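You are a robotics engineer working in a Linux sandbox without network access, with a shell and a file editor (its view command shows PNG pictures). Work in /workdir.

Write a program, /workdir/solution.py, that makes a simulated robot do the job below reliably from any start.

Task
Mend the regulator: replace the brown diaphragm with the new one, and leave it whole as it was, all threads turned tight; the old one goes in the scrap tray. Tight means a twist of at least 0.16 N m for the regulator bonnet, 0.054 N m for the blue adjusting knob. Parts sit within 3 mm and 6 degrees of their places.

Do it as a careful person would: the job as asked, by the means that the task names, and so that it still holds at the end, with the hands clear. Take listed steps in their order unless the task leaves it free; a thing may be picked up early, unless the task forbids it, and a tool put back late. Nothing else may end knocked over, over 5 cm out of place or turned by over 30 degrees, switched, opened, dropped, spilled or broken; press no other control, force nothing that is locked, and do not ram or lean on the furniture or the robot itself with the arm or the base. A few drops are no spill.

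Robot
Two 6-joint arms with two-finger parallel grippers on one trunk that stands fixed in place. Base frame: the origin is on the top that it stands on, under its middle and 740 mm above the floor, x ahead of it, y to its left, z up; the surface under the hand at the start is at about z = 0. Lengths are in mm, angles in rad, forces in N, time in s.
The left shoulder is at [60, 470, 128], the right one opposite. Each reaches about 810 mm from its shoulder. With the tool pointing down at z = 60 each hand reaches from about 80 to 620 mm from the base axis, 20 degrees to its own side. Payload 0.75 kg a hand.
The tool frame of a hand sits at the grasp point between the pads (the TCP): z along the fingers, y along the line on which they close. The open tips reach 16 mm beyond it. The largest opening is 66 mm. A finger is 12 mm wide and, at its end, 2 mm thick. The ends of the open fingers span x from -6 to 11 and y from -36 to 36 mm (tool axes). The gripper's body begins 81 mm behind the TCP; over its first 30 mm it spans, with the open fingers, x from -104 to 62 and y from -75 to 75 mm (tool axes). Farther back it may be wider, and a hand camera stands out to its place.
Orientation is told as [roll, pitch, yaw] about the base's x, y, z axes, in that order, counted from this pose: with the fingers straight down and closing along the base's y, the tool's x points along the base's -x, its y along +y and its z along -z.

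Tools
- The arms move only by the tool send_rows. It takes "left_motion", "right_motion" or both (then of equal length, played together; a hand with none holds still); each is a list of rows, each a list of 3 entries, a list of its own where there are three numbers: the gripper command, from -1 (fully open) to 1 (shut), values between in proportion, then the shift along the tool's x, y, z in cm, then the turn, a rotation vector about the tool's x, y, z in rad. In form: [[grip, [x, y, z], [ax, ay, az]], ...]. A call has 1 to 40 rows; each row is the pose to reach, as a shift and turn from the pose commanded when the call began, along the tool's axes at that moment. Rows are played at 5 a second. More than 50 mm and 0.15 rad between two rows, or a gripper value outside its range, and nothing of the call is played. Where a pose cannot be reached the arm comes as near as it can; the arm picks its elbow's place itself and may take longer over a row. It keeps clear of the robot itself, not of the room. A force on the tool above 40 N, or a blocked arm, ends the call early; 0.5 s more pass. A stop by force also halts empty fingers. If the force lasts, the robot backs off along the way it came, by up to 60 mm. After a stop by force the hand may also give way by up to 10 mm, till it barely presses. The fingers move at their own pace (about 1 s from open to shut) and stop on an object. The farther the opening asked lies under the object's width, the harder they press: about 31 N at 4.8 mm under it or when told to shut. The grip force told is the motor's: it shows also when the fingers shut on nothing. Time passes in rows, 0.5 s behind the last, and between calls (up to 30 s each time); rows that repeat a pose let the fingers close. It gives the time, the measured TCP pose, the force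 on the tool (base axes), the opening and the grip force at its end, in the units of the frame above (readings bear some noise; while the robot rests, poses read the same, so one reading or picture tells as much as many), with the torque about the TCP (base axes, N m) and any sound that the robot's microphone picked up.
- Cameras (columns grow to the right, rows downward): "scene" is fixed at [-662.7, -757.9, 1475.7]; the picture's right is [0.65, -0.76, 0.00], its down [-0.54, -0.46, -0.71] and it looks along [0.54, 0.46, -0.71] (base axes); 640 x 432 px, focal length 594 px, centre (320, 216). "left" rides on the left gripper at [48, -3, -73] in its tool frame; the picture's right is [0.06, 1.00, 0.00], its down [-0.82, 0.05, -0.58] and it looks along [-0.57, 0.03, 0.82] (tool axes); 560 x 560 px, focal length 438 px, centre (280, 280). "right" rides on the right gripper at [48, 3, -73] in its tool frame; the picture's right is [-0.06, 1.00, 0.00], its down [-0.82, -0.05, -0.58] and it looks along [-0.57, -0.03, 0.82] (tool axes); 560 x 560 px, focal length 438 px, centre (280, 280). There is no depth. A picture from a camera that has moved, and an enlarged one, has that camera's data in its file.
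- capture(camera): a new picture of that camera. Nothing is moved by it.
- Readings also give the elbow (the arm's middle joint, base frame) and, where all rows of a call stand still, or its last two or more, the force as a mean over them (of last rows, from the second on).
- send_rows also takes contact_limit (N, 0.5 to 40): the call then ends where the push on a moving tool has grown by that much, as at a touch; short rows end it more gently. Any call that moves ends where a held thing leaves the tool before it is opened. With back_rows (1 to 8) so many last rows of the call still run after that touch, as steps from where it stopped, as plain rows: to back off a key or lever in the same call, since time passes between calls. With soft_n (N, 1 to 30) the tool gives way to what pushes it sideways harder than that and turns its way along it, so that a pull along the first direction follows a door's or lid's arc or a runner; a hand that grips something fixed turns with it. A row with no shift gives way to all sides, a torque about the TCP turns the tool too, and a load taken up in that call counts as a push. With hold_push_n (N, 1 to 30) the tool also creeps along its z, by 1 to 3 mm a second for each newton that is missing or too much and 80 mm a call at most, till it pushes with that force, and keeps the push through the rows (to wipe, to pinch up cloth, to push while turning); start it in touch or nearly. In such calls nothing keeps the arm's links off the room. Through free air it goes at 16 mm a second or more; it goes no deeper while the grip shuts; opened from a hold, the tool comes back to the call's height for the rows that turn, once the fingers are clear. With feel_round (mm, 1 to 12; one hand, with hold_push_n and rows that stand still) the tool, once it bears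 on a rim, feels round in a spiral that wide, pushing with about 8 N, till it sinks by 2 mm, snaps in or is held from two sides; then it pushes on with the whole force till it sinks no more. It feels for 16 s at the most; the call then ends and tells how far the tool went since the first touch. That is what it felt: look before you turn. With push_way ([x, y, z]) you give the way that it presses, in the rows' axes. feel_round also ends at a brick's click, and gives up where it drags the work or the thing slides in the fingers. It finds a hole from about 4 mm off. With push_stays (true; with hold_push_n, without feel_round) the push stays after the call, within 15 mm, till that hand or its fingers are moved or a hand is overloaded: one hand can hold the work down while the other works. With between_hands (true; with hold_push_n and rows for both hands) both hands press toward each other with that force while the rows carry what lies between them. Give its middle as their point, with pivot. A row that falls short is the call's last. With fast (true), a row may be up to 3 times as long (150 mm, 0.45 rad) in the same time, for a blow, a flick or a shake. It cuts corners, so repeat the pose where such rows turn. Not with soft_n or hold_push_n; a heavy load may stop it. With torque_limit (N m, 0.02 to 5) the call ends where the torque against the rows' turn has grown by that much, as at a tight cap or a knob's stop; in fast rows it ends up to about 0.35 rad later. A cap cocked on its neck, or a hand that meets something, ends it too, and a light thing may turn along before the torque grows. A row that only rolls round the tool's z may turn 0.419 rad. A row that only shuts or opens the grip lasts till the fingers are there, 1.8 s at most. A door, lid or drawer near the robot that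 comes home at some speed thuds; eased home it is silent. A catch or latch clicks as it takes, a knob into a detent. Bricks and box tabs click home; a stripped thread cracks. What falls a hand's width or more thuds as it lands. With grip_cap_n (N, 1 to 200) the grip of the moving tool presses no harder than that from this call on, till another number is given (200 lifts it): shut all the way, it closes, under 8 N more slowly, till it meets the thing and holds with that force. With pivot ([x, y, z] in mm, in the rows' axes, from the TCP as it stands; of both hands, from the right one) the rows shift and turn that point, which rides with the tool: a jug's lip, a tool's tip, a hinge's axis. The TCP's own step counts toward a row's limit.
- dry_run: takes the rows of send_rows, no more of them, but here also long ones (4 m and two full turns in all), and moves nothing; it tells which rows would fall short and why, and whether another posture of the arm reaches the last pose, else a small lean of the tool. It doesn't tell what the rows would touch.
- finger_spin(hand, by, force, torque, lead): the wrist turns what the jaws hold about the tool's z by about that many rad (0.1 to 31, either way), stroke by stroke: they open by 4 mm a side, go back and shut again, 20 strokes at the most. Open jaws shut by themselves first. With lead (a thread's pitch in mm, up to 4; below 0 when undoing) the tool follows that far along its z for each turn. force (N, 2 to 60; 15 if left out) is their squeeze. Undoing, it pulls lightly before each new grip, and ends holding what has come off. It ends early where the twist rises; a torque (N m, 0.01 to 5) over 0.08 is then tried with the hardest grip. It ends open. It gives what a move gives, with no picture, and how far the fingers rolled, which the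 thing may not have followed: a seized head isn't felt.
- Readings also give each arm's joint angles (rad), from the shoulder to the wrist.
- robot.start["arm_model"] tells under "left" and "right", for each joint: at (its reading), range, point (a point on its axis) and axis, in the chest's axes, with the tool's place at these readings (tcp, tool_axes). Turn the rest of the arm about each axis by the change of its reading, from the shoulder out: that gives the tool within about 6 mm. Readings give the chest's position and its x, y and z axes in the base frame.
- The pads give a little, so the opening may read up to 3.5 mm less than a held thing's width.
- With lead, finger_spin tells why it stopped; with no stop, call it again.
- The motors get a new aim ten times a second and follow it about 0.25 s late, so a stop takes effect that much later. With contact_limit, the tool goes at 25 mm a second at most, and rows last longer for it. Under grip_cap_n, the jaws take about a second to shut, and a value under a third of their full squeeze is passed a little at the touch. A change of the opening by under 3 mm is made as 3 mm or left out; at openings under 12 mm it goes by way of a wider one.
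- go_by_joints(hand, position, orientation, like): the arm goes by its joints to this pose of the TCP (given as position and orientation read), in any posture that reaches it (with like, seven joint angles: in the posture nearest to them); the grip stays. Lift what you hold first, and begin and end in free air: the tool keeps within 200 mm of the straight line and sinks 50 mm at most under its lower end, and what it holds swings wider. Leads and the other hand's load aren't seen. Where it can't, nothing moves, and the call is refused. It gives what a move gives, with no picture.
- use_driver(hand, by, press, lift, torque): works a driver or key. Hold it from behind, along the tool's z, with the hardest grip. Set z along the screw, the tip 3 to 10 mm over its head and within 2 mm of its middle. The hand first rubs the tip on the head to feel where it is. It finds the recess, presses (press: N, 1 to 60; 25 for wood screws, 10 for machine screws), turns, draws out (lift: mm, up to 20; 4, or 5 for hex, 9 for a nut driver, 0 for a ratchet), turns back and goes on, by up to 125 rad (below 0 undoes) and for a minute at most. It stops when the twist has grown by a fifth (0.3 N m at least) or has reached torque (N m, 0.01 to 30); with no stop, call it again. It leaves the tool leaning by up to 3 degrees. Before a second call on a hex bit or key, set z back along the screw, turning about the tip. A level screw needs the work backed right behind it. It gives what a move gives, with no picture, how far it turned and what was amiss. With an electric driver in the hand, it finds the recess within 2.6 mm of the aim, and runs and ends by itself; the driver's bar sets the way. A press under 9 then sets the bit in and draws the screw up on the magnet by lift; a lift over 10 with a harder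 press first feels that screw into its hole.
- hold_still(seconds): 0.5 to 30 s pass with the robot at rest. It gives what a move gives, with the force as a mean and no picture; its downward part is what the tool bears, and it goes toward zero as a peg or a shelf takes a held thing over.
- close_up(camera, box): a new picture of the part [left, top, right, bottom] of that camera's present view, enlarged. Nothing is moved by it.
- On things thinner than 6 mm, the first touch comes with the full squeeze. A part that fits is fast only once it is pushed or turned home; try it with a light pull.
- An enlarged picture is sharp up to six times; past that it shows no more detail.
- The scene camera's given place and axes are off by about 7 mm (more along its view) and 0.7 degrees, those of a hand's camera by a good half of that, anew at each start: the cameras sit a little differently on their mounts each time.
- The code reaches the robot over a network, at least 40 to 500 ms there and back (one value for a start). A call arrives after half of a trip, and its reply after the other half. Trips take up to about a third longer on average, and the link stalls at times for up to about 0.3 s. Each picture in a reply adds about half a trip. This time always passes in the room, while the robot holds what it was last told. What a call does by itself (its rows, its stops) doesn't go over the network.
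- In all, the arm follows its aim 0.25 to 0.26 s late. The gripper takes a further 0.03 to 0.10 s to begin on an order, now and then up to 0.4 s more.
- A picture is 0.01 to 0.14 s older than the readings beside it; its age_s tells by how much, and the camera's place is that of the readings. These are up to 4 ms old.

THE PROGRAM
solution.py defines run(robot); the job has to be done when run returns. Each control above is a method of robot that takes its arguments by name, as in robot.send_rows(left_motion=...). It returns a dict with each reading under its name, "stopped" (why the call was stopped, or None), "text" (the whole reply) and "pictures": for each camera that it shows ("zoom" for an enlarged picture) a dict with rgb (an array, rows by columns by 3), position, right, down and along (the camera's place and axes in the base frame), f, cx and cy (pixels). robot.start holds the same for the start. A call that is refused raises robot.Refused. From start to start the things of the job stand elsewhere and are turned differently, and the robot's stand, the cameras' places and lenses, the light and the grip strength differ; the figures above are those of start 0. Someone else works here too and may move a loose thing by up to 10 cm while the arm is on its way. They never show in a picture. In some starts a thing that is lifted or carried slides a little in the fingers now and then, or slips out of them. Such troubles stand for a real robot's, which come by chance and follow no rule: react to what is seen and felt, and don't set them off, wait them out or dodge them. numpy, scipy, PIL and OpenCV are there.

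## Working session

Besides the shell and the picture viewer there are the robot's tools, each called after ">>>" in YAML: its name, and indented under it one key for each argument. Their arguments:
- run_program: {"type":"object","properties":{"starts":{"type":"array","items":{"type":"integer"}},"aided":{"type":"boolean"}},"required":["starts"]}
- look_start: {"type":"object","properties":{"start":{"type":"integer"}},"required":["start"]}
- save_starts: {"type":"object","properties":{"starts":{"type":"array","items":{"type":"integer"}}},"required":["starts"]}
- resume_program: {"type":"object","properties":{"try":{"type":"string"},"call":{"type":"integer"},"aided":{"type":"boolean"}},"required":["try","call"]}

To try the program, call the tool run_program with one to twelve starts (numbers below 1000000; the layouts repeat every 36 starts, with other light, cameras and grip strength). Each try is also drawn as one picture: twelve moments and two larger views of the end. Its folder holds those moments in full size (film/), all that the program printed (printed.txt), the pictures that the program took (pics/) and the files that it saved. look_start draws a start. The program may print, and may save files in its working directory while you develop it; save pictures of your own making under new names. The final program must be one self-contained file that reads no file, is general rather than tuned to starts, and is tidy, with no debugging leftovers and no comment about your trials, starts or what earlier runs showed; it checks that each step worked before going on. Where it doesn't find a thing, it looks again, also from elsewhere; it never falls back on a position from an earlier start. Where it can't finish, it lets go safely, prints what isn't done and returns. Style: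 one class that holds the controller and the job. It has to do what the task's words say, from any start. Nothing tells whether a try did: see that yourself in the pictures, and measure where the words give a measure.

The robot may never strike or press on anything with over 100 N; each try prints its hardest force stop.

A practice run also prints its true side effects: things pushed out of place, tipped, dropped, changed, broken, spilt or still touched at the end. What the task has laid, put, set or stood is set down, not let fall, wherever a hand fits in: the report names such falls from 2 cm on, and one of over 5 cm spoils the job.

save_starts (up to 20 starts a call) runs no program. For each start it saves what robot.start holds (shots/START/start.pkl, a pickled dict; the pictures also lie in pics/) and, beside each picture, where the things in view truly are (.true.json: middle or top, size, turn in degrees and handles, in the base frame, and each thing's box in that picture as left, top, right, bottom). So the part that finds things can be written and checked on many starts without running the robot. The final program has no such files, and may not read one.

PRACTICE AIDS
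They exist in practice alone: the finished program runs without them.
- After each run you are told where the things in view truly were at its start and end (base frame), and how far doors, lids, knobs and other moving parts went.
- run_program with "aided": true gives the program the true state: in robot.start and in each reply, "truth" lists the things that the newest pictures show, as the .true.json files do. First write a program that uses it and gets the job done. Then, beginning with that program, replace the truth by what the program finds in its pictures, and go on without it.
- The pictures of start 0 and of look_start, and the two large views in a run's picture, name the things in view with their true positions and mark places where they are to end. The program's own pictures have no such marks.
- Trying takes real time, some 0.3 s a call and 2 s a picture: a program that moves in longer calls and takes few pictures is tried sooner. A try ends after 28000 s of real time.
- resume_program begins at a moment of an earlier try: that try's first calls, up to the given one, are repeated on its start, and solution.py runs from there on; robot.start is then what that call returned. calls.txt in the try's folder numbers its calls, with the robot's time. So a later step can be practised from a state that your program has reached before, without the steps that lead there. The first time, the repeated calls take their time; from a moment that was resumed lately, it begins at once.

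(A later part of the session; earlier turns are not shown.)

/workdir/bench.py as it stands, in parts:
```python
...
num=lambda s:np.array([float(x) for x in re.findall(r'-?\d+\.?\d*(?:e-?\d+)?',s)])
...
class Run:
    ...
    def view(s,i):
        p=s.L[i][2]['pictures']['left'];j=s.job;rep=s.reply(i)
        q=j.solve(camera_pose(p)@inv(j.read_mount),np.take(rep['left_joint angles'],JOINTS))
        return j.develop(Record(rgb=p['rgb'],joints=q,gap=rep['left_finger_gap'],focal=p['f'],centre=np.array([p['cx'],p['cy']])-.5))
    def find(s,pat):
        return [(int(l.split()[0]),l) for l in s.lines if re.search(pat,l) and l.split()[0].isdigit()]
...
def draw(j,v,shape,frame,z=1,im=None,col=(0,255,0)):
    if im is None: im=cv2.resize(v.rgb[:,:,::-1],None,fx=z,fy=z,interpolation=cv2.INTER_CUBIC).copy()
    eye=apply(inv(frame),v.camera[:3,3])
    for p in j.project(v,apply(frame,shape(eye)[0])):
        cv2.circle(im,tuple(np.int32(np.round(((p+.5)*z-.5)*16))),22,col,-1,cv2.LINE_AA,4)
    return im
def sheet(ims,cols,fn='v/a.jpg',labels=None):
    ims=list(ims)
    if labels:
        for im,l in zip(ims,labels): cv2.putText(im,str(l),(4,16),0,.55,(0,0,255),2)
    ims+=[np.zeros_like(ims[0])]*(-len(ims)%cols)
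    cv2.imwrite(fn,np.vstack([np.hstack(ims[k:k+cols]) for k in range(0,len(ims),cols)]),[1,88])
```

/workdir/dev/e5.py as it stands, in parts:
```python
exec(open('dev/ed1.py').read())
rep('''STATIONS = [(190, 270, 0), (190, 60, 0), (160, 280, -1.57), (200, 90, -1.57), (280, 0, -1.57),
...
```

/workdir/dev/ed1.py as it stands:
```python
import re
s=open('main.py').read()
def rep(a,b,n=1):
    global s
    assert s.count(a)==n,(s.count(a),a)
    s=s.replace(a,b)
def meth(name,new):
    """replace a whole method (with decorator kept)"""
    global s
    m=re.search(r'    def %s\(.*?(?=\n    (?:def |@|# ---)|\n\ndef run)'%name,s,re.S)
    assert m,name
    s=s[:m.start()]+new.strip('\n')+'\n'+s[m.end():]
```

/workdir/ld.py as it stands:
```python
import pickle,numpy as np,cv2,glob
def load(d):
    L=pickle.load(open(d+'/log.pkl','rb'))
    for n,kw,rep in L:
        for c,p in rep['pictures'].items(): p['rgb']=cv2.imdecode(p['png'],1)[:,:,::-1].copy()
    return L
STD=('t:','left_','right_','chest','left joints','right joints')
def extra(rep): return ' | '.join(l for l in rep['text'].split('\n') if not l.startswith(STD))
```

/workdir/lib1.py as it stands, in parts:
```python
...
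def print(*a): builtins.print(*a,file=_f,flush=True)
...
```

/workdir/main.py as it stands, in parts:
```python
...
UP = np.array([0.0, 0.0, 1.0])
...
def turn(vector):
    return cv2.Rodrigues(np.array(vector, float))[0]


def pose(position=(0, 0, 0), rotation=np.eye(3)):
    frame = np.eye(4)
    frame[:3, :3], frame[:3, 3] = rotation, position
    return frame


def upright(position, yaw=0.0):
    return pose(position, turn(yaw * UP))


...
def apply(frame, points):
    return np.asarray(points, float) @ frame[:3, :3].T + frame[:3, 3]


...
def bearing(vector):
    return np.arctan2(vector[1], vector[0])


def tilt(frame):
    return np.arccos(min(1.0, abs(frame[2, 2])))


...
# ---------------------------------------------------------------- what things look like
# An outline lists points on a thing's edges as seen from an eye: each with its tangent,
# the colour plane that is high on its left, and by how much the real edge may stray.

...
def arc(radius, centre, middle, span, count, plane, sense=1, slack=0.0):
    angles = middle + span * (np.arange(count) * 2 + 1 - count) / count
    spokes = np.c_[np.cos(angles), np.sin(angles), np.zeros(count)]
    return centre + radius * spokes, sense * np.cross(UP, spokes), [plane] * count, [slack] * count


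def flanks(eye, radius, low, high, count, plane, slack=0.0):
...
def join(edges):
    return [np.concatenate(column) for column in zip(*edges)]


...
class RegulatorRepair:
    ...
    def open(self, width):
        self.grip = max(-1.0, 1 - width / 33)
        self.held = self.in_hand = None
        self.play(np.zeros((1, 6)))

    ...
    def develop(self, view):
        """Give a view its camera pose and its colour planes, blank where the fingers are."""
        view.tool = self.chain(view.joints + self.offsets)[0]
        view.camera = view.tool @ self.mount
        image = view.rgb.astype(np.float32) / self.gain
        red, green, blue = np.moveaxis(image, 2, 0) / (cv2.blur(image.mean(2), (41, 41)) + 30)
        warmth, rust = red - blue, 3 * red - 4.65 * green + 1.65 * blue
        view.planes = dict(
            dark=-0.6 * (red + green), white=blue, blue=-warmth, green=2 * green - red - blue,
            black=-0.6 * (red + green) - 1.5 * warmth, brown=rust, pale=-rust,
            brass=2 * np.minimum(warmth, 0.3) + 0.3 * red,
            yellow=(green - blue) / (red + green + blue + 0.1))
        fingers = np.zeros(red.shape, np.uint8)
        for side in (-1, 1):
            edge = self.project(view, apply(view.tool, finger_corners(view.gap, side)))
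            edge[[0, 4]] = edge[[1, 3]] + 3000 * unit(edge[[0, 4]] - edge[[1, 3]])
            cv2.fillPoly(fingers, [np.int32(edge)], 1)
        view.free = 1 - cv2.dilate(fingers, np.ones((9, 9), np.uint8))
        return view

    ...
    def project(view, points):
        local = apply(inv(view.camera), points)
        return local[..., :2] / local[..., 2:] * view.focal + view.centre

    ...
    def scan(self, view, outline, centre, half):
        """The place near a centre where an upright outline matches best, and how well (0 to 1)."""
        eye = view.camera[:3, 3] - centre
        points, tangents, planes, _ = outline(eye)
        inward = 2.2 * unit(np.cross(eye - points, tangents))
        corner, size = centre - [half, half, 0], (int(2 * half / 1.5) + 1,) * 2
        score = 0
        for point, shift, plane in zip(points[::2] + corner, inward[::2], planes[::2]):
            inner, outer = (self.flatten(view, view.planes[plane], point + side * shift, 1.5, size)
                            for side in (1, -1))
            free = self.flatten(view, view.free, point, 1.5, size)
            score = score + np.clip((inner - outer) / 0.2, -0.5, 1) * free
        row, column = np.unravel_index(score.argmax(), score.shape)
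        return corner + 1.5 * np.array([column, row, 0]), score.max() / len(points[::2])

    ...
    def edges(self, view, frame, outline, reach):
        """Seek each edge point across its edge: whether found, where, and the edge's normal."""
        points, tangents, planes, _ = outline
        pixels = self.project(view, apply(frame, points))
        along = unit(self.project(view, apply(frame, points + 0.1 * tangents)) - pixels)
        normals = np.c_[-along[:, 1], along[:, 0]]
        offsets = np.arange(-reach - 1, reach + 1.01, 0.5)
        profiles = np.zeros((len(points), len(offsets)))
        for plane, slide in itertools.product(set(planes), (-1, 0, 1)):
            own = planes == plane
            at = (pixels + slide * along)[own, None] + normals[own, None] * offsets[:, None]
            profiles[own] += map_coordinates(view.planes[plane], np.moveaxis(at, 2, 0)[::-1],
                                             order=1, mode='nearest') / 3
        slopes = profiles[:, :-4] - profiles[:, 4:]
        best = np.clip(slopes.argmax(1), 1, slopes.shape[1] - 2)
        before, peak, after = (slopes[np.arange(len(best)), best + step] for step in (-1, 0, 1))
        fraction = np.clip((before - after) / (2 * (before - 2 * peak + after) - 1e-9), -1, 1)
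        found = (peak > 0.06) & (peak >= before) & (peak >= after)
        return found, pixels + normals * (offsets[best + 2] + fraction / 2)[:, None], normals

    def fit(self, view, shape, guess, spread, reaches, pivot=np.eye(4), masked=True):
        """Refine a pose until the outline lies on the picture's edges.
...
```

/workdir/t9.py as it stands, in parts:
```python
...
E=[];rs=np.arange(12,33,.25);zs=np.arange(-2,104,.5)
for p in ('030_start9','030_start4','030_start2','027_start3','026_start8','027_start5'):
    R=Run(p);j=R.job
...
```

```bash
cd /workdir && cat > dev/e6.py <<'E'
exec(open('dev/ed1.py').read())
rep('''# An outline lists points on a thing's edges as seen from an eye: each with its tangent,
# the colour plane that is high on its left, and by how much the real edge may stray.''','''# An outline lists points on a thing's edges as seen from an eye: each with its tangent, the
# colour plane that is high on its left ('any' where either side may be the brighter), and by
# how much the real edge may stray.''')
rep('''            dark=-0.6 * (red + green), white=blue,''','''            any=0.4 * (red + green + blue), dark=-0.6 * (red + green), white=blue,''')
rep('''        slopes = profiles[:, :-4] - profiles[:, 4:]
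''','''        slopes = profiles[:, :-4] - profiles[:, 4:]
        slopes[planes == 'any'] = abs(slopes[planes == 'any'])
''')
rep('''        points, tangents, planes, _ = outline(eye)
        inward''','''        edges = outline(eye)
        points, tangents, planes, _ = (column[edges[2] != 'any'] for column in edges)
        inward''')
open('main.py','w').write(s)
E
python3 dev/e6.py; cat > t10.py <<'E'
from bench import *
import pickle
V=[]
for p in ('030_start9','030_start4','030_start2','027_start3','026_start8','027_start5','027_start1','027_start0'):
    R=Run(p);j=R.job;seen=set()
    for i,l in R.find(r'fit bonnet fit\(<'):
        v=num(l.split('fit(')[1])
        if i in seen or v[-1]<.42 or R.L[i][0]!='capture': continue
        seen.add(i)
        w=R.view(i);f=upright(v[:3],0);eye=apply(inv(f),w.camera[:3,3])
        if eye[2]<230 and len([x for x in V if x[0]==p])<12: V.append((p,i,j,w,f))
print(len(V))
X=np.array([19.5,61,17,64.5,17.95,100.1,29.6,1.2])
def shape(eye,X=X):
    near,far=bearing(eye),bearing(-eye)
    return join([arc(X[0],X[1]*UP,near,1.2,24,'any'),arc(X[2],X[3]*UP,near,1.2,24,'any'),arc(X[4],X[5]*UP,near,1.5,30,'any'),arc(X[6],X[7]*UP,near,1.1,22,'any'),
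       arc(X[4],X[5]*UP,far,1.3,40,'blue'),arc(19.6,82*UP,near,1.1,16,'blue',slack=1.2),*flanks(eye,20.3,84,95,5,'blue',0.8)])
F=[j.fit(w,bonnet_outline,f,[2,2,2,.03,.03,.001],[2,1,.6]).pose for p,i,j,w,f in V]
for it in range(4):
    F=[j.fit(w,shape,f,[1,1,1,.02,.02,.001],[1.0,.6]).pose for (p,i,j,w,_),f in zip(V,F)]
    T=[]
    for (p,i,j,w,_),f in zip(V,F):
        eye=apply(inv(f),w.camera[:3,3]);o=shape(eye);px=j.project(w,apply(f,o[0]))
        seen=((px>3)&(px<556)).all(1);seen[seen]=w.free[tuple(px[seen].astype(int).T[::-1])]
        found,t,n=j.edges(w,f,o,3);T.append((eye,found&seen,t,n,o[3]*w.focal/norm(eye),seen))
    def res(x):
        out=[]
        for k,((p,i,j,w,_),f,(eye,ok,t,n,sl,_)) in enumerate(zip(V,F,T)):
            d=x[8+5*k:13+5*k];g=f@pose(d[:3],turn([d[3]/50,d[4]/50,0]))
            out.append((((j.project(w,apply(g,shape(eye,x[:8])[0]))-t)*n).sum(1)/np.hypot(.5,sl))[ok]);out.append(d/1.5)
        out.append([(x[4]-17.95)/.02,(x[5]-100.1)/.02])
        return np.concatenate(out)
    X[:]=least_squares(res,np.r_[X,np.zeros(5*len(V))],loss='cauchy',max_nfev=6).x[:8];print(X,flush=True)
ims=[];lab=[]
for (p,i,j,w,_),f,(eye,ok,t,n,sl,seen) in zip(V,F,T):
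    m=((j.project(w,apply(f,shape(eye)[0]))-t)*n).sum(1);g=ok&(abs(m)<1.3+1.5*sl)
    print(p,i,eye.round(),'tilt %.1f'%np.degrees(tilt(f)),['%d/%d'%(a.sum(),b.sum()) for a,b in zip(np.split(g,[24,48,78,100,140,156]),np.split(seen,[24,48,78,100,140,156]))])
    ims.append(cv2.resize(draw(j,w,shape,f),None,fx=.7,fy=.7));lab.append(p[4:]+' %d'%i)
k=np.linspace(0,len(ims)-1,8).astype(int)
sheet([ims[a] for a in k],4,labels=[lab[a] for a in k])
E
time python3 t10.py
```

```text
68
[ 19.44  61.42  16.91  64.45  17.9  100.1   29.47   2.4 ]
[ 19.45  61.43  16.92  64.45  17.9  100.1   29.47   2.4 ]
[ 19.36  61.61  16.84  64.62  17.82 100.09  29.34   2.85]
[ 19.36  61.6   16.84  64.61  17.82 100.1   29.34   2.85]
030_start9 59 [-48.  -0. 201.] tilt 0.2 ['12/24', '9/24', '21/30', '21/22', '38/40', '7/16', '10/10']
030_start9 77 [-49.  -0. 198.] tilt 0.4 ['19/24', '15/24', '24/30', '22/22', '37/40', '6/16', '10/10']
030_start9 115 [-39. -34. 123.] tilt 1.1 ['10/14', '20/22', '6/17', '17/22', '0/0', '1/10', '0/0']
030_start9 117 [-38. -34. 122.] tilt 1.0 ['10/14', '19/21', '16/16', '16/22', '0/0', '2/10', '0/0']
030_start9 132 [-17.  45. 207.] tilt 0.2 ['17/24', '12/24', '21/30', '14/22', '35/40', '7/16', '9/10']
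030_start9 560 [-19.  47. 206.] tilt 0.2 ['18/24', '14/24', '22/30', '16/22', '35/40', '7/16', '8/10']
030_start9 565 [-18.  46. 124.] tilt 0.2 ['14/24', '24/24', '25/30', '7/22', '2/2', '5/16', '8/10']
030_start9 573 [-40.  27. 205.] tilt 0.3 ['15/24', '18/24', '24/30', '15/22', '34/40', '7/16', '10/10']
030_start9 582 [-41.  27. 126.] tilt 0.3 ['16/24', '22/24', '20/30', '15/22', '13/13', '3/16', '6/10']
030_start9 586 [-41.  27. 125.] tilt 0.3 ['17/24', '24/24', '19/30', '14/22', '7/7', '3/16', '6/10']
030_start9 595 [-45. -15. 204.] tilt 0.2 ['18/24', '13/24', '27/30', '18/22', '32/40', '6/16', '8/10']
030_start9 598 [-47. -15. 124.] tilt 0.3 ['14/24', '22/24', '29/30', '12/22', '7/7', '4/16', '9/10']
030_start4 55 [-48.  -3. 205.] tilt 0.2 ['8/24', '9/24', '26/30', '21/22', '35/40', '8/16', '10/10']
030_start4 79 [-51.  -3. 198.] tilt 0.3 ['16/24', '16/24', '25/30', '18/22', '37/40', '7/16', '10/10']
030_start4 115 [-28. -40. 125.] tilt 0.3 ['7/14', '20/20', '14/15', '19/22', '4/8', '1/9', '0/0']
030_start4 117 [-29. -40. 125.] tilt 0.5 ['6/14', '20/20', '15/15', '19/22', '7/8', '1/9', '0/0']
030_start4 123 [-36.  33. 125.] tilt 0.2 ['9/14', '20/20', '15/16', '11/22', '5/8', '2/9', '0/0']
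030_start4 125 [-36.  33. 125.] tilt 0.2 ['9/14', '20/20', '15/16', '12/22', '4/8', '2/9', '0/0']
030_start4 134 [-35.  32. 209.] tilt 0.2 ['14/24', '10/24', '23/30', '13/22', '36/40', '7/16', '6/10']
030_start2 54 [-50.  -5. 199.] tilt 0.1 ['6/24', '8/24', '25/30', '19/22', '36/40', '6/16', '10/10']
030_start2 72 [-51.  -5. 196.] tilt 0.2 ['18/24', '17/24', '13/30', '19/22', '36/40', '6/16', '10/10']
030_start2 101 [-31. -39. 119.] tilt 0.1 ['11/14', '18/20', '16/16', '20/22', '0/0', '2/9', '0/0']
030_start2 103 [-31. -39. 119.] tilt 0.2 ['9/14', '16/20', '15/16', '17/22', '0/0', '1/9', '0/0']
030_start2 116 [-51.  -4. 199.] tilt 0.1 ['19/24', '16/24', '14/30', '8/22', '37/40', '7/16', '0/10']
027_start3 51 [-49.  -1. 204.] tilt 0.1 ['8/24', '8/24', '18/30', '22/22', '37/40', '6/16', '10/10']
027_start3 70 [-51.  -2. 201.] tilt 0.1 ['19/24', '18/24', '22/30', '22/22', '36/40', '7/16', '10/10']
027_start3 101 [-27. -44. 126.] tilt 0.8 ['11/14', '19/21', '12/17', '17/22', '2/11', '1/10', '0/0']
027_start3 103 [-26. -44. 126.] tilt 1.1 ['12/14', '17/21', '17/17', '19/22', '11/11', '1/10', '0/0']
027_start3 107 [  2.  52. 126.] tilt 0.6 ['11/14', '20/21', '16/17', '8/22', '11/11', '2/10', '0/0']
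027_start3 109 [  2.  51. 126.] tilt 0.4 ['10/14', '20/21', '17/17', '4/22', '10/10', '2/10', '0/0']
027_start3 118 [  2.  44. 209.] tilt 0.3 ['20/24', '9/24', '24/30', '19/22', '37/40', '7/16', '6/10']
027_start3 297 [-13.  48. 208.] tilt 0.3 ['19/24', '14/24', '26/30', '16/22', '39/40', '6/16', '9/10']
027_start3 304 [-14.  48. 128.] tilt 0.3 ['14/24', '24/24', '28/30', '9/22', '25/25', '3/16', '9/10']
027_start3 306 [-15.  48. 128.] tilt 0.4 ['8/16', '21/21', '16/16', '9/22', '21/26', '1/10', '0/0']
027_start3 308 [-15.  48. 128.] tilt 0.4 ['8/16', '21/21', '16/16', '8/22', '22/26', '1/10', '0/0']
027_start3 311 [-50.  -2. 128.] tilt 1.0 ['11/16', '18/21', '15/16', '17/22', '26/26', '1/10', '0/0']
026_start8 51 [-52.  -4. 211.] tilt 0.1 ['7/24', '8/24', '16/30', '21/22', '36/40', '8/16', '10/10']
026_start8 72 [-52.  -5. 208.] tilt 0.2 ['13/24', '14/24', '13/30', '22/22', '36/40', '7/16', '10/10']
026_start8 103 [-17. -49. 132.] tilt 1.2 ['9/14', '18/19', '15/16', '17/22', '23/40', '3/9', '0/0']
026_start8 108 [-11.  51. 132.] tilt 0.4 ['11/14', '20/20', '15/16', '10/22', '35/39', '3/9', '0/0']
026_start8 110 [-11.  51. 132.] tilt 0.3 ['10/14', '20/20', '15/16', '11/22', '39/39', '3/9', '0/0']
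026_start8 119 [-10.  47. 214.] tilt 0.2 ['17/24', '10/24', '23/30', '16/22', '36/40', '8/16', '0/10']
026_start8 252 [ -9.  52. 215.] tilt 0.3 ['17/24', '12/24', '19/30', '16/22', '37/40', '8/16', '3/10']
026_start8 256 [-11.  50. 133.] tilt 0.1 ['17/24', '24/24', '25/30', '8/22', '40/40', '6/16', '0/10']
026_start8 258 [-11.  50. 133.] tilt 0.0 ['16/24', '24/24', '25/30', '8/22', '40/40', '6/16', '0/10']
026_start8 260 [-12.  50. 132.] tilt 0.0 ['12/15', '17/17', '14/15', '8/22', '39/39', '3/9', '0/0']
026_start8 262 [-12.  49. 132.] tilt 0.1 ['12/15', '17/17', '14/15', '8/22', '37/39', '3/9', '0/0']
026_start8 269 [-61.  -7. 132.] tilt 1.4 ['2/20', '0/23', '4/23', '0/22', '2/14', '0/13', '0/5']
027_start5 52 [-47.  -3. 202.] tilt 0.3 ['11/24', '9/24', '18/30', '21/22', '36/40', '7/16', '10/10']
027_start5 76 [-48.  -4. 198.] tilt 0.4 ['17/24', '17/24', '23/30', '22/22', '36/40', '7/16', '10/10']
027_start5 106 [-20. -43. 121.] tilt 0.5 ['8/14', '17/18', '10/15', '19/22', '0/0', '1/9', '0/0']
027_start5 108 [-20. -43. 121.] tilt 0.3 ['9/14', '17/18', '14/15', '16/22', '0/0', '1/9', '0/0']
027_start5 124 [ -3.  39. 206.] tilt 0.2 ['16/24', '6/24', '20/30', '16/22', '36/40', '6/16', '5/10']
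027_start1 59 [-45.  -2. 196.] tilt 0.1 ['14/24', '6/24', '25/30', '21/22', '37/40', '6/16', '10/10']
027_start1 78 [-46.  -3. 197.] tilt 0.2 ['14/24', '15/24', '19/30', '22/22', '36/40', '5/16', '10/10']
027_start1 121 [-38. -34. 119.] tilt 1.3 ['7/14', '22/23', '20/20', '17/22', '0/0', '2/10', '0/0']
027_start1 134 [ 51.   3. 203.] tilt 0.0 ['15/24', '15/24', '29/30', '13/22', '37/40', '7/16', '1/10']
027_start0 52 [-47.  -3. 206.] tilt 0.1 ['10/24', '7/24', '22/30', '22/22', '36/40', '6/16', '10/10']
027_start0 72 [-48.  -2. 201.] tilt 0.1 ['21/24', '16/24', '19/30', '22/22', '36/40', '7/16', '10/10']
027_start0 102 [-23. -41. 125.] tilt 1.1 ['11/14', '16/18', '11/15', '17/22', '20/20', '1/9', '0/0']
027_start0 104 [-22. -41. 125.] tilt 1.1 ['8/14', '17/18', '14/15', '18/22', '20/20', '1/9', '0/0']
027_start0 108 [-24.  40. 125.] tilt 0.9 ['10/14', '18/18', '13/15', '15/22', '20/20', '1/9', '0/0']
027_start0 110 [-24.  41. 125.] tilt 1.2 ['10/14', '18/18', '12/15', '14/22', '20/20', '2/9', '0/0']
027_start0 112 [-24.  41. 125.] tilt 1.2 ['11/14', '18/18', '12/15', '14/22', '20/20', '2/9', '0/0']
027_start0 114 [-24.  41. 125.] tilt 1.2 ['10/14', '18/18', '12/15', '15/22', '20/20', '1/9', '0/0']
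027_start0 116 [-24.  41. 125.] tilt 1.2 ['11/14', '18/18', '11/15', '15/22', '20/20', '1/9', '0/0']
027_start0 118 [-24.  41. 125.] tilt 1.2 ['11/14', '18/18', '13/15', '15/22', '20/20', '2/9', '0/0']
027_start0 120 [-24.  41. 125.] tilt 1.2 ['11/14', '18/18', '12/15', '15/22', '20/20', '1/9', '0/0']
real	1m48.584s
user	1m51.115s
sys	0m1.416s
```

View /workdir/v/a.jpg

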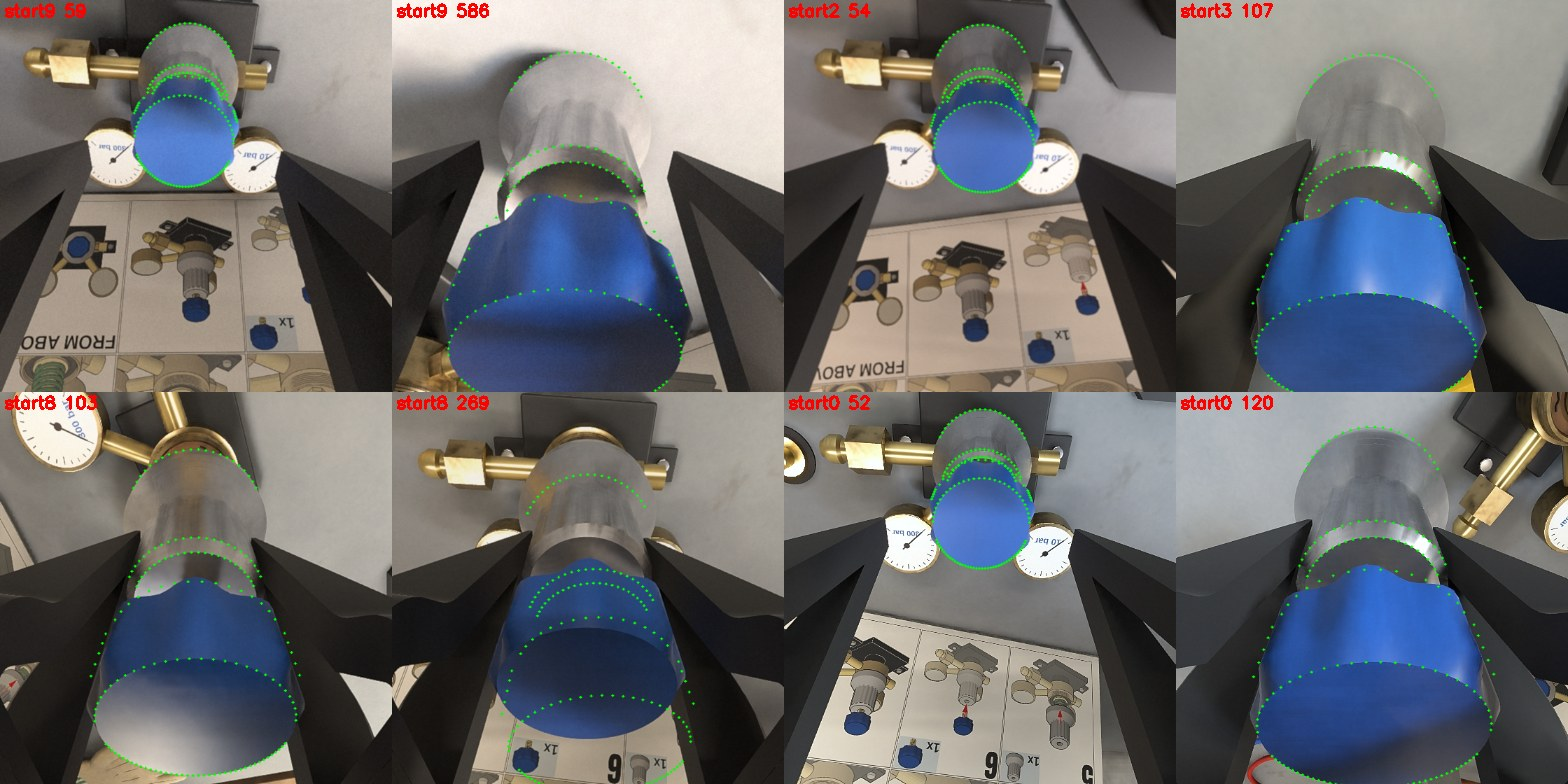

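```bash
cd /workdir && wc main.py && sed -n 1,420p main.py
```

```text
 1214  7175 60487 main.py
"""Replace the diaphragm of a pressure regulator, working with the left hand.

Lengths are in mm and angles in rad. Poses are 4 x 4 matrices in the base frame; a part's
own frame has its origin in the middle of its foot and z along its axis.
"""
import itertools
from contextlib import suppress
from functools import partial
from types import SimpleNamespace as Record

import cv2
import numpy as np
from numpy.linalg import inv, norm
from scipy.ndimage import distance_transform_edt, map_coordinates, maximum_filter
from scipy.optimize import least_squares
from scipy.spatial.transform import Rotation

UP = np.array([0.0, 0.0, 1.0])
DOWN = np.diag([-1.0, 1.0, -1.0])
HANGING = np.diag([-1.0, 1.0, -1.0, 1.0])


# ---------------------------------------------------------------- geometry

def unit(vectors):
    return vectors / norm(vectors, axis=-1, keepdims=True)


def turn(vector):
    return cv2.Rodrigues(np.array(vector, float))[0]


def pose(position=(0, 0, 0), rotation=np.eye(3)):
    frame = np.eye(4)
    frame[:3, :3], frame[:3, 3] = rotation, position
    return frame


def upright(position, yaw=0.0):
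    return pose(position, turn(yaw * UP))


def leaning(position, yaw, lean, way):
    """An upright frame whose foot is then swung by an angle toward a bearing."""
    return pose(position, turn([lean * np.sin(way), -lean * np.cos(way), 0]) @ turn(yaw * UP))


def raised(frame, height):
    return pose(height * UP) @ frame


def apply(frame, points):
    return np.asarray(points, float) @ frame[:3, :3].T + frame[:3, 3]


def difference(goal, frame):
    """Shift and rotation vector that lead from a frame to a goal."""
    rotation = Rotation.from_matrix(goal[:3, :3] @ frame[:3, :3].T)
    return np.r_[goal[:3, 3] - frame[:3, 3], rotation.as_rotvec()]


def bearing(vector):
    return np.arctan2(vector[1], vector[0])


def tilt(frame):
    return np.arccos(min(1.0, abs(frame[2, 2])))


def apart(first, second):
    """Level distance between two poses."""
    return norm(first[:2, 3] - second[:2, 3])


def read_pose(reply, side='left'):
    rotation = Rotation.from_euler('xyz', reply[side + '_orientation']).as_matrix()
    return pose(reply[side + '_position'], rotation @ DOWN)


def camera_pose(picture):
    axes = np.c_[picture['right'], picture['down'], picture['along']]
    return pose(picture['position'], Rotation.from_matrix(axes).as_matrix())


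# ---------------------------------------------------------------- what things look like
# An outline lists points on a thing's edges as seen from an eye: each with its tangent, the
# colour plane that is high on its left ('any' where either side may be the brighter), and by
# how much the real edge may stray.

def segment(start, end, count, plane, slack=0.0):
    points = np.linspace(start, end, count)
    tangents = np.tile(unit(points[-1] - points[0]), (count, 1))
    return points, tangents, [plane] * count, [slack] * count


def arc(radius, centre, middle, span, count, plane, sense=1, slack=0.0):
    angles = middle + span * (np.arange(count) * 2 + 1 - count) / count
    spokes = np.c_[np.cos(angles), np.sin(angles), np.zeros(count)]
    return centre + radius * spokes, sense * np.cross(UP, spokes), [plane] * count, [slack] * count


def flanks(eye, radius, low, high, count, plane, slack=0.0):
    half = np.arccos(radius / max(radius, norm(eye[:2])))
    lines = []
    for side in (-1, 1):
        foot = turn((bearing(eye) + side * half) * UP) @ [radius, 0, 0]
        lines.append(segment(*(foot + low * UP, foot + high * UP)[::side], count, plane, slack))
    return lines


def join(edges):
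    return [np.concatenate(column) for column in zip(*edges)]


def clear_of(edge, eye, discs, depth=1):
    """An edge less the points seen through level discs (x, y, z, radius), out to a depth."""
    rays, discs = edge[0] - eye, np.array(discs, float)
    along = (discs[:, 2] - eye[2]) / rays[:, 2:]
    miss = norm(eye[:2] + rays[:, None, :2] * along[..., None] - discs[:, :2], axis=2)
    covered = ((along > 0) & (along < depth) & (miss < discs[:, 3])).any(1)
    return [np.array(column)[~covered] for column in edge]


def diaphragm_outline(eye, rubber, metal):
    near, far = bearing(eye), bearing(-eye)
    return join([arc(22, 0 * UP, near, 1.55, 26, rubber, slack=0.25),
                 arc(22, 1.3 * UP, far, 1.55, 30, rubber),
                 arc(17.25, 2.55 * UP, near, 1.4, 24, 'dark'),
                 arc(15.2, 2.2 * UP, near, 1.3, 24, metal),
                 arc(7, 15.35 * UP, near, 0.7, 10, 'dark', -1, slack=0.15),
                 clear_of(arc(15.4, 3.7 * UP, far, 1.7, 36, metal), eye, [(0, 0, 17, 7.4)]),
                 clear_of(arc(6.75, 18 * UP, far, 0.8, 12, metal), eye, [(0, 0, 3.7, 15.6)], 2)])


def spring_outline(eye):
    near = bearing(eye)
    return join([arc(12.8, 1.75 * UP, near, 1.3, 30, 'green'),
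                 arc(13.2, 30.8 * UP, near, 1.2, 26, 'green', -1),
                 *flanks(eye, 12.95, 5, 28, 10, 'green', 0.25)])


def bonnet_outline(eye):
    near, far = bearing(eye), bearing(-eye)
    return join([arc(17.95, 100.1 * UP, far, 1.3, 40, 'blue'),
                 arc(19.6, 82 * UP, near, 1.1, 16, 'blue', slack=1.2),
                 *flanks(eye, 20.3, 84, 95, 5, 'blue', 0.8),
                 arc(29.6, 1.2 * UP, near, 1.1, 22, 'dark', -1)])


def gauge_outline(eye, centre=np.zeros(3)):
    return join([arc(22.1, centre, 0, np.pi, 36, 'white')])


def regulator_outline(eye):
    """The gauges' faces, the base plate and its lugs, less what the body hides."""
    edges = [gauge_outline(eye, centre) for centre in GAUGES]
    for side, (start, end, count, top, bevel) in itertools.product((-1, 1), PLATE):
        start, end = side * np.array([[*start, 0.0], [*end, 0.0]])
        out = np.cross(unit(end - start), UP)
        beyond = (eye - start) @ out
        wall = np.interp(beyond / eye[2], [0.1, 0.2], [0.4 * top, 0.7])
        shift = bevel * (unit(out * eye[2] - beyond * UP) - out)
        shift += UP * (wall + bevel if beyond > 0 else top - bevel)
        edges.append(segment(start + shift, end + shift, count, 'dark'))
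    return clear_of(join(edges), eye, BODY)


def finger_corners(gap, side):
    return FINGER * [1, side, 1] + [0, side * gap / 2, 0]


def finger_outline(eye, gap):
    edges = []
    for side, (first, count) in itertools.product((-1, 1), ((0, 20), (2, 10), (3, 24))):
        start, end = finger_corners(gap, side)[first:first + 2] - TIPS
        ends = (0.9 * start + 0.1 * end, 0.1 * start + 0.9 * end)
        edges.append(segment(*ends[::side], count, 'dark'))
    return join(edges)


# The regulator: gauge faces, plate edges (from, to, points, height, bevel), and its bulk as
# level discs (x, y, z, radius).
GAUGES = np.array([[62.07, -52.05, 51.5], [62.07, 52.05, 51.5]])
PLATE = [((40, -41), (40, 41), 24, 11.7, 1.5), ((36, 45), (16, 45), 8, 11.7, 1.5),
         ((-16, 45), (-36, 45), 8, 11.7, 1.5), ((12, 50), (12, 64), 6, 3.2, 0),
         ((-12, 64), (-12, 50), 6, 3.2, 0), ((9, 66.9), (-9, 66.9), 7, 3.2, 0)]
BODY = np.array(
    [(0, 0, z, 31 if z < 80 else 22.5) for z in range(15, 153, 8)]
    + [(0, y, z, 15 if y < -60 else 9) for y in range(-106, 52, 7) for z in (33, 40, 47)]
    + [(*gauge[:2] * share, 40, 7) for gauge in GAUGES for share in np.arange(0.35, 0.75, 0.06)]
    + [(*gauge[:2], z, 26) for gauge in GAUGES for z in (32, 40, 48)], float)

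# What the hand must keep clear of, as upright cylinders (x, y, radius, top): the opened
# regulator in its own frame, and the robot's camera mast.
BULK = [(0, 0, 32, 62), (0, 0, 56, 12), (0, 45, 12, 50), (0, -45, 12, 50), (0, -66, 16, 55),
        (0, -86, 16, 55), (0, -104, 10, 50), *((*gauge[:2], 26, 53) for gauge in GAUGES)]
MAST = [(0, 0, 48, 45), (0, 0, 28, 900)]

# The loose parts. pinch: where the pads take hold; width: the jaws' gap there; seat: height of
# the foot in the regulator; entry: where it first has to fit; play: how well; drop: where it
# is let go.
NEW = Record(name='new diaphragm', radius=22, height=18, pinch=12.5, width=14, opening=34,
             squeeze=200, seat=57, entry=62, play=0.35, drop=59.5,
             outline=partial(diaphragm_outline, rubber='black', metal='brass'))
OLD = Record(**{**vars(NEW), 'name': 'brown diaphragm',
                'outline': partial(diaphragm_outline, rubber='brown', metal='pale')})
SPRING = Record(name='spring', radius=13, height=46, pinch=14, width=26, opening=46,
                squeeze=18, seat=61, entry=62, play=0.5, drop=61, outline=spring_outline)
BONNET = Record(name='bonnet', radius=30, height=100, pinch=43, width=39, opening=60,
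                squeeze=200, seat=56, entry=62, play=0.5, drop=56, outline=bonnet_outline)
TRAY = Record(name='scrap tray', radius=70, height=30, floor=4)

# The threads. pinch and top are heights over the table with the regulator closed; twist is the
# torque reading to turn up to, and least the reading that still proves the thread tight.
PITCH = 1.5
KNOB_THREAD = Record(name='knob', pinch=137, turns=2, brake=0.06, twist=0.2, least=0.14)
BONNET_THREAD = Record(name='bonnet', pinch=97, turns=3.4, brake=0.12, twist=0.28, least=0.23)

# The hand, in the tool frame: a finger's corners, the tips, the middle of the pads, points on
# the outside of a shut finger and on the camera and body, and the camera's free line of sight.
FINGER = np.array([[13.5, 11.4, -10], [8.4, -0.4, 16], [6, 0, 16], [-2.1, -0.1, 16],
                   [-22.4, 5.6, -40]])
TIPS = np.array([0.0, 0.0, 16.0])
PADS = np.array([0.0, 0.0, 10.0])
FINGER_HULL = np.array([(x, 2, 16) for x in (-4, 9)] + [(x, 12, -10) for x in (-12, 14)]
                       + [(x, 22, -35) for x in (-22, 20)])
HULL = np.array([(x, y, -58) for x in (45, 75) for y in (-23, 0, 23)]
                + [(x, y, -81) for x in (-104, -60, -20, 20, 62) for y in (-75, -35, 0, 35, 75)])
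GAZE = unit(np.array([-0.37, 0.0, 0.93]))

# The arm: its moving joints, half the lag of each behind its command (from friction), the room
# kept to the ends of their ranges, and what is added to that when a grasp is planned.
JOINTS = [0, 1, 3, 4, 5, 6]
FRICTION = np.array([2, 10, 10, 4.5, 5.5, 2.5]) / 1000
MARGIN = np.array([0.01, 0.1, 0.3, 0.1, 0.06, 0.1])
SPARE = np.array([0.02, 0.05, 0.12, 0.05, 0.03, 0.1])
WAIST_RANGE = (-1.1, 1.328)  # farther round, the arm meets its own stand
WRIST, REACH = -200 * UP, 606
LEANS = np.arange(0, 0.8, 0.07)
UPRIGHT = 0.09  # the most that a part may lean in the fingers when it is fitted

# How far (mm) edges are sought in the successive rounds of fitting a part.
CLOSING_IN = [4, 2.5, 1.5, 0.8, 0.6]

# Survey stations (x, y, yaw) that between them show all the table the left hand can reach.
SAFE_HEIGHT = 300
STATIONS = [(210, 400, -1.57), (160, 280, -1.57), (200, 90, -1.57), (280, 0, -1.57),
            (170, 260, -2.7), (190, 270, 0), (190, 60, 0), (300, 170, 0), (230, 380, 0.8)]
MAP_CORNER, MAP_CELL, MAP_SIZE = np.array([-150.0, -350.0, 0.0]), 2.0, (400, 450)


class RegulatorRepair:
    """Drives the left arm by sight and carries out the repair."""

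    def __init__(self, robot):
        start = robot.start
        self.robot = robot
        self.model = start['arm_model']['left']
        self.chest = pose(start['chest position'], np.transpose(start['chest axes']))
        self.shoulder = apply(self.chest, self.model['point'][1])
        self.limits = np.array([WAIST_RANGE, *np.array(self.model['range'])[JOINTS[1:]]]).T
        self.offsets = np.zeros(6)
        self.lag = np.outer([-1, 1], FRICTION) + [0, -0.005, 0, 0, 0, 0]
        self.aim = read_pose(start)
        self.grip = -1.0
        self.mount = self.read_mount = inv(self.aim) @ camera_pose(start['pictures']['left'])
        self.gain = np.ones(3, np.float32)
        self.table = np.zeros(MAP_SIZE[::-1])
        self.clutter = self.table < 0
        self.view = self.regulator = self.closed_height = None
        self.places = {}
        self.held = self.in_hand = self.grasped = None
        self.note(start)

    # ------------------------------------------------------------ kinematics

    def chain(self, joints):
        """The tool's pose at these joint angles, and its Jacobian."""
        frame, axes, points = self.chest, [], []
        for angle, index in zip(joints, JOINTS):
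            axis, point = unit(np.array(self.model['axis'][index])), self.model['point'][index]
            axes.append(frame[:3, :3] @ axis)
            points.append(apply(frame, point))
            rotation = turn(axis * (angle - self.model['at'][index]))
            frame = frame @ pose(point - rotation @ point, rotation)
        u, _, v = np.linalg.svd(np.transpose(self.model['tool_axes']))
        tool = frame @ pose(self.model['tcp'], u @ v)
        return tool, np.c_[np.cross(axes, tool[:3, 3] - points), axes].T

    def solve(self, goal, joints):
        """The joint angles, near these, that put the tool at the goal."""
        for _ in range(40):
            tool, jacobian = self.chain(joints)
            step = np.linalg.lstsq(jacobian, difference(goal, tool), rcond=None)[0]
            joints = joints + step / max(1.0, abs(step).max() / 0.3)
            if abs(step).max() < 1e-5:
                break
        return joints

    def posture(self, goal, margin=MARGIN):
        """True joint angles for a goal, or None where it is not comfortably in reach."""
        wrist = apply(goal, WRIST) - self.shoulder
        low, high = self.limits + self.offsets + [margin, -margin]
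        waist = -bearing(wrist)
        if norm(wrist) > REACH or waist > high[0] + 0.02:
            return None
        roll = (waist + bearing(-goal[:3, 0]) + np.pi) % (2 * np.pi) - np.pi
        joints = self.solve(goal, np.array([waist, 0.0, 1.5, 0.0, 1.5, roll]))
        inside = (joints > low).all() and (joints < high).all()
        return joints if inside and norm(difference(goal, self.chain(joints)[0])) < 0.1 else None

    @property
    def tool(self):
        return self.chain(self.joints + self.offsets)[0]

    def attitudes(self, point, yaw):
        """Tool poses at a point: straight down, then leaning more and more, outward or inward."""
        ways = bearing(point - self.shoulder) - np.array([0, 0.8, 1.6])
        return (leaning(point, yaw, lean, way) @ HANGING for lean in LEANS for way in ways)

    def stance(self, point, yaw):
        """The most upright pose in which the tool reaches a point, or None."""
        tools = self.attitudes(np.array(point, float), yaw)
        return next((tool for tool in tools if self.posture(tool) is not None), None)

    def admits(self, goal):
        """Whether the robot itself finds the way to a goal free of its own body."""
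        path = np.linspace(self.joints, self.posture(goal) - self.offsets, 7)[1:]
        return 'fall short' not in self.robot.dry_run(left_motion=self.rows(self.steps(path)))['text']

    # ------------------------------------------------------------ motion

    def note(self, reply):
        self.reply = reply
        self.joints = self.solve(read_pose(reply), np.take(reply['left_joint angles'], JOINTS))

    def steps(self, commands):
        """The shifts and turns that lead from the commanded pose to these joint angles."""
        return np.array([difference(inv(self.aim) @ self.chain(command)[0], np.eye(4))
                         for command in commands])

    def rows(self, steps):
        return [[self.grip, (step[:3] / 10).tolist(), step[3:].tolist()] for step in steps]

    def play(self, steps, **options):
        """Send steps to the arm; True if all were played."""
        self.note(self.robot.send_rows(left_motion=self.rows(steps), **options))
        self.aim = self.aim @ pose(steps[-1][:3], turn(steps[-1][3:]))
        if self.reply['stopped'] or 'as far as' in self.reply['text']:
            self.aim = read_pose(self.reply)
            return False
        return True

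    def follow(self, path, moving, learn=True):
        """Lead the joints along a path, each command ahead by the lag that its joint will have."""
        resting = np.clip(self.solve(self.aim, self.joints) - self.joints, *self.lag)
        resting = 0.7 * resting + 0.3 * self.lag.mean(0)
        path = np.where(moving, path, self.joints)
        way = np.sign(np.diff(path, axis=0, prepend=[self.joints]))
        commands = np.clip(path + np.select([way > 0, way < 0], self.lag[::-1], resting),
                           *self.limits)
        origin = self.joints
        for first in range(0, len(commands), 24):
            if not self.play(self.steps(commands[first:first + 24])):
                if not self.reply['stopped']:
                    back = self.steps([origin])
                    self.play(back / max(1, norm(back[0, :3]) / 30, norm(back[0, 3:]) / 0.12))
                return False
        if learn:
            rising, falling = way[-1] > 0, way[-1] < 0
            surprise = commands[-1] - self.joints - np.where(rising, *self.lag[::-1])
            self.lag += 0.7 * surprise * (np.array([falling, rising]) * 0.6 + 0.4) * abs(way[-1])
            half = np.clip(np.diff(self.lag, axis=0)[0] / 2, 0.4 * FRICTION, 1.8 * FRICTION)
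            middle = np.where(rising, self.lag[1] - half, self.lag[0] + half)
            self.lag = middle + np.outer([-1, 1], half)
        return True

    def move(self, goal, pace=25.0):
        """Take the tool to a goal on a straight line, easing in and out."""
        start, here = self.joints + self.offsets, self.tool[:3, 3]
        end = None if goal is None else self.posture(goal)
        if end is None:
            return False
        change = end - start
        swing = abs(change[[0, 3, 5]]).sum() + abs(change[1] + change[2] + change[4])
        count = int(1.6 * max(norm(goal[:3, 3] - here) / pace, swing / 0.1)) + 2
        path = []
        for share in (1 - np.cos(np.linspace(0, np.pi, count + 1)[1:])) / 2:
            joints = start + share * change
            waypoint = pose(here + share * (goal[:3, 3] - here), self.chain(joints)[0][:3, :3])
            path.append(self.solve(waypoint, joints) - self.offsets)
        return self.follow(np.array(path), abs(change) > 0.001)

    def nudge(self, change, learn=True, pace=0.012):
        count = int(abs(change).max() / pace) + 1
        path = self.joints + np.linspace(0, 1, count + 1)[1:, None] * change
        return self.follow(path, change != 0, learn)

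    def relax(self):
        """Command the arm to where it stands, so that it no longer presses."""
        self.nudge(np.zeros(6))

    def settle(self, goal, across, along=1.0, point=PADS, tries=14):
        """Bring a point of the tool to where the goal has it, within these tolerances.

        Every joint that moves adds some scatter, so each step uses the most promising few.
        """
        weights = 1 / np.array([across, across, along, 0.02, 0.02, 0.06])
        for remaining in range(tries, -1, -1):
            tool, jacobian = self.chain(self.joints + self.offsets)
            jacobian[:3] += np.cross(jacobian[3:].T, tool[:3, :3] @ point).T
            jacobian *= weights[:, None]
            error = difference(goal @ pose(point), tool @ pose(point)) * weights
            if max(norm(error[:2]), abs(error[2]), norm(error[3:5]), abs(error[5])) < 1:
                return True
            if not remaining or norm(error[:3] / weights[:3]) > 25:
                return False
            options = []
            for chosen in list(itertools.product((False, True), repeat=6))[1:]:
                chosen, change = np.array(chosen), np.zeros(6)
```

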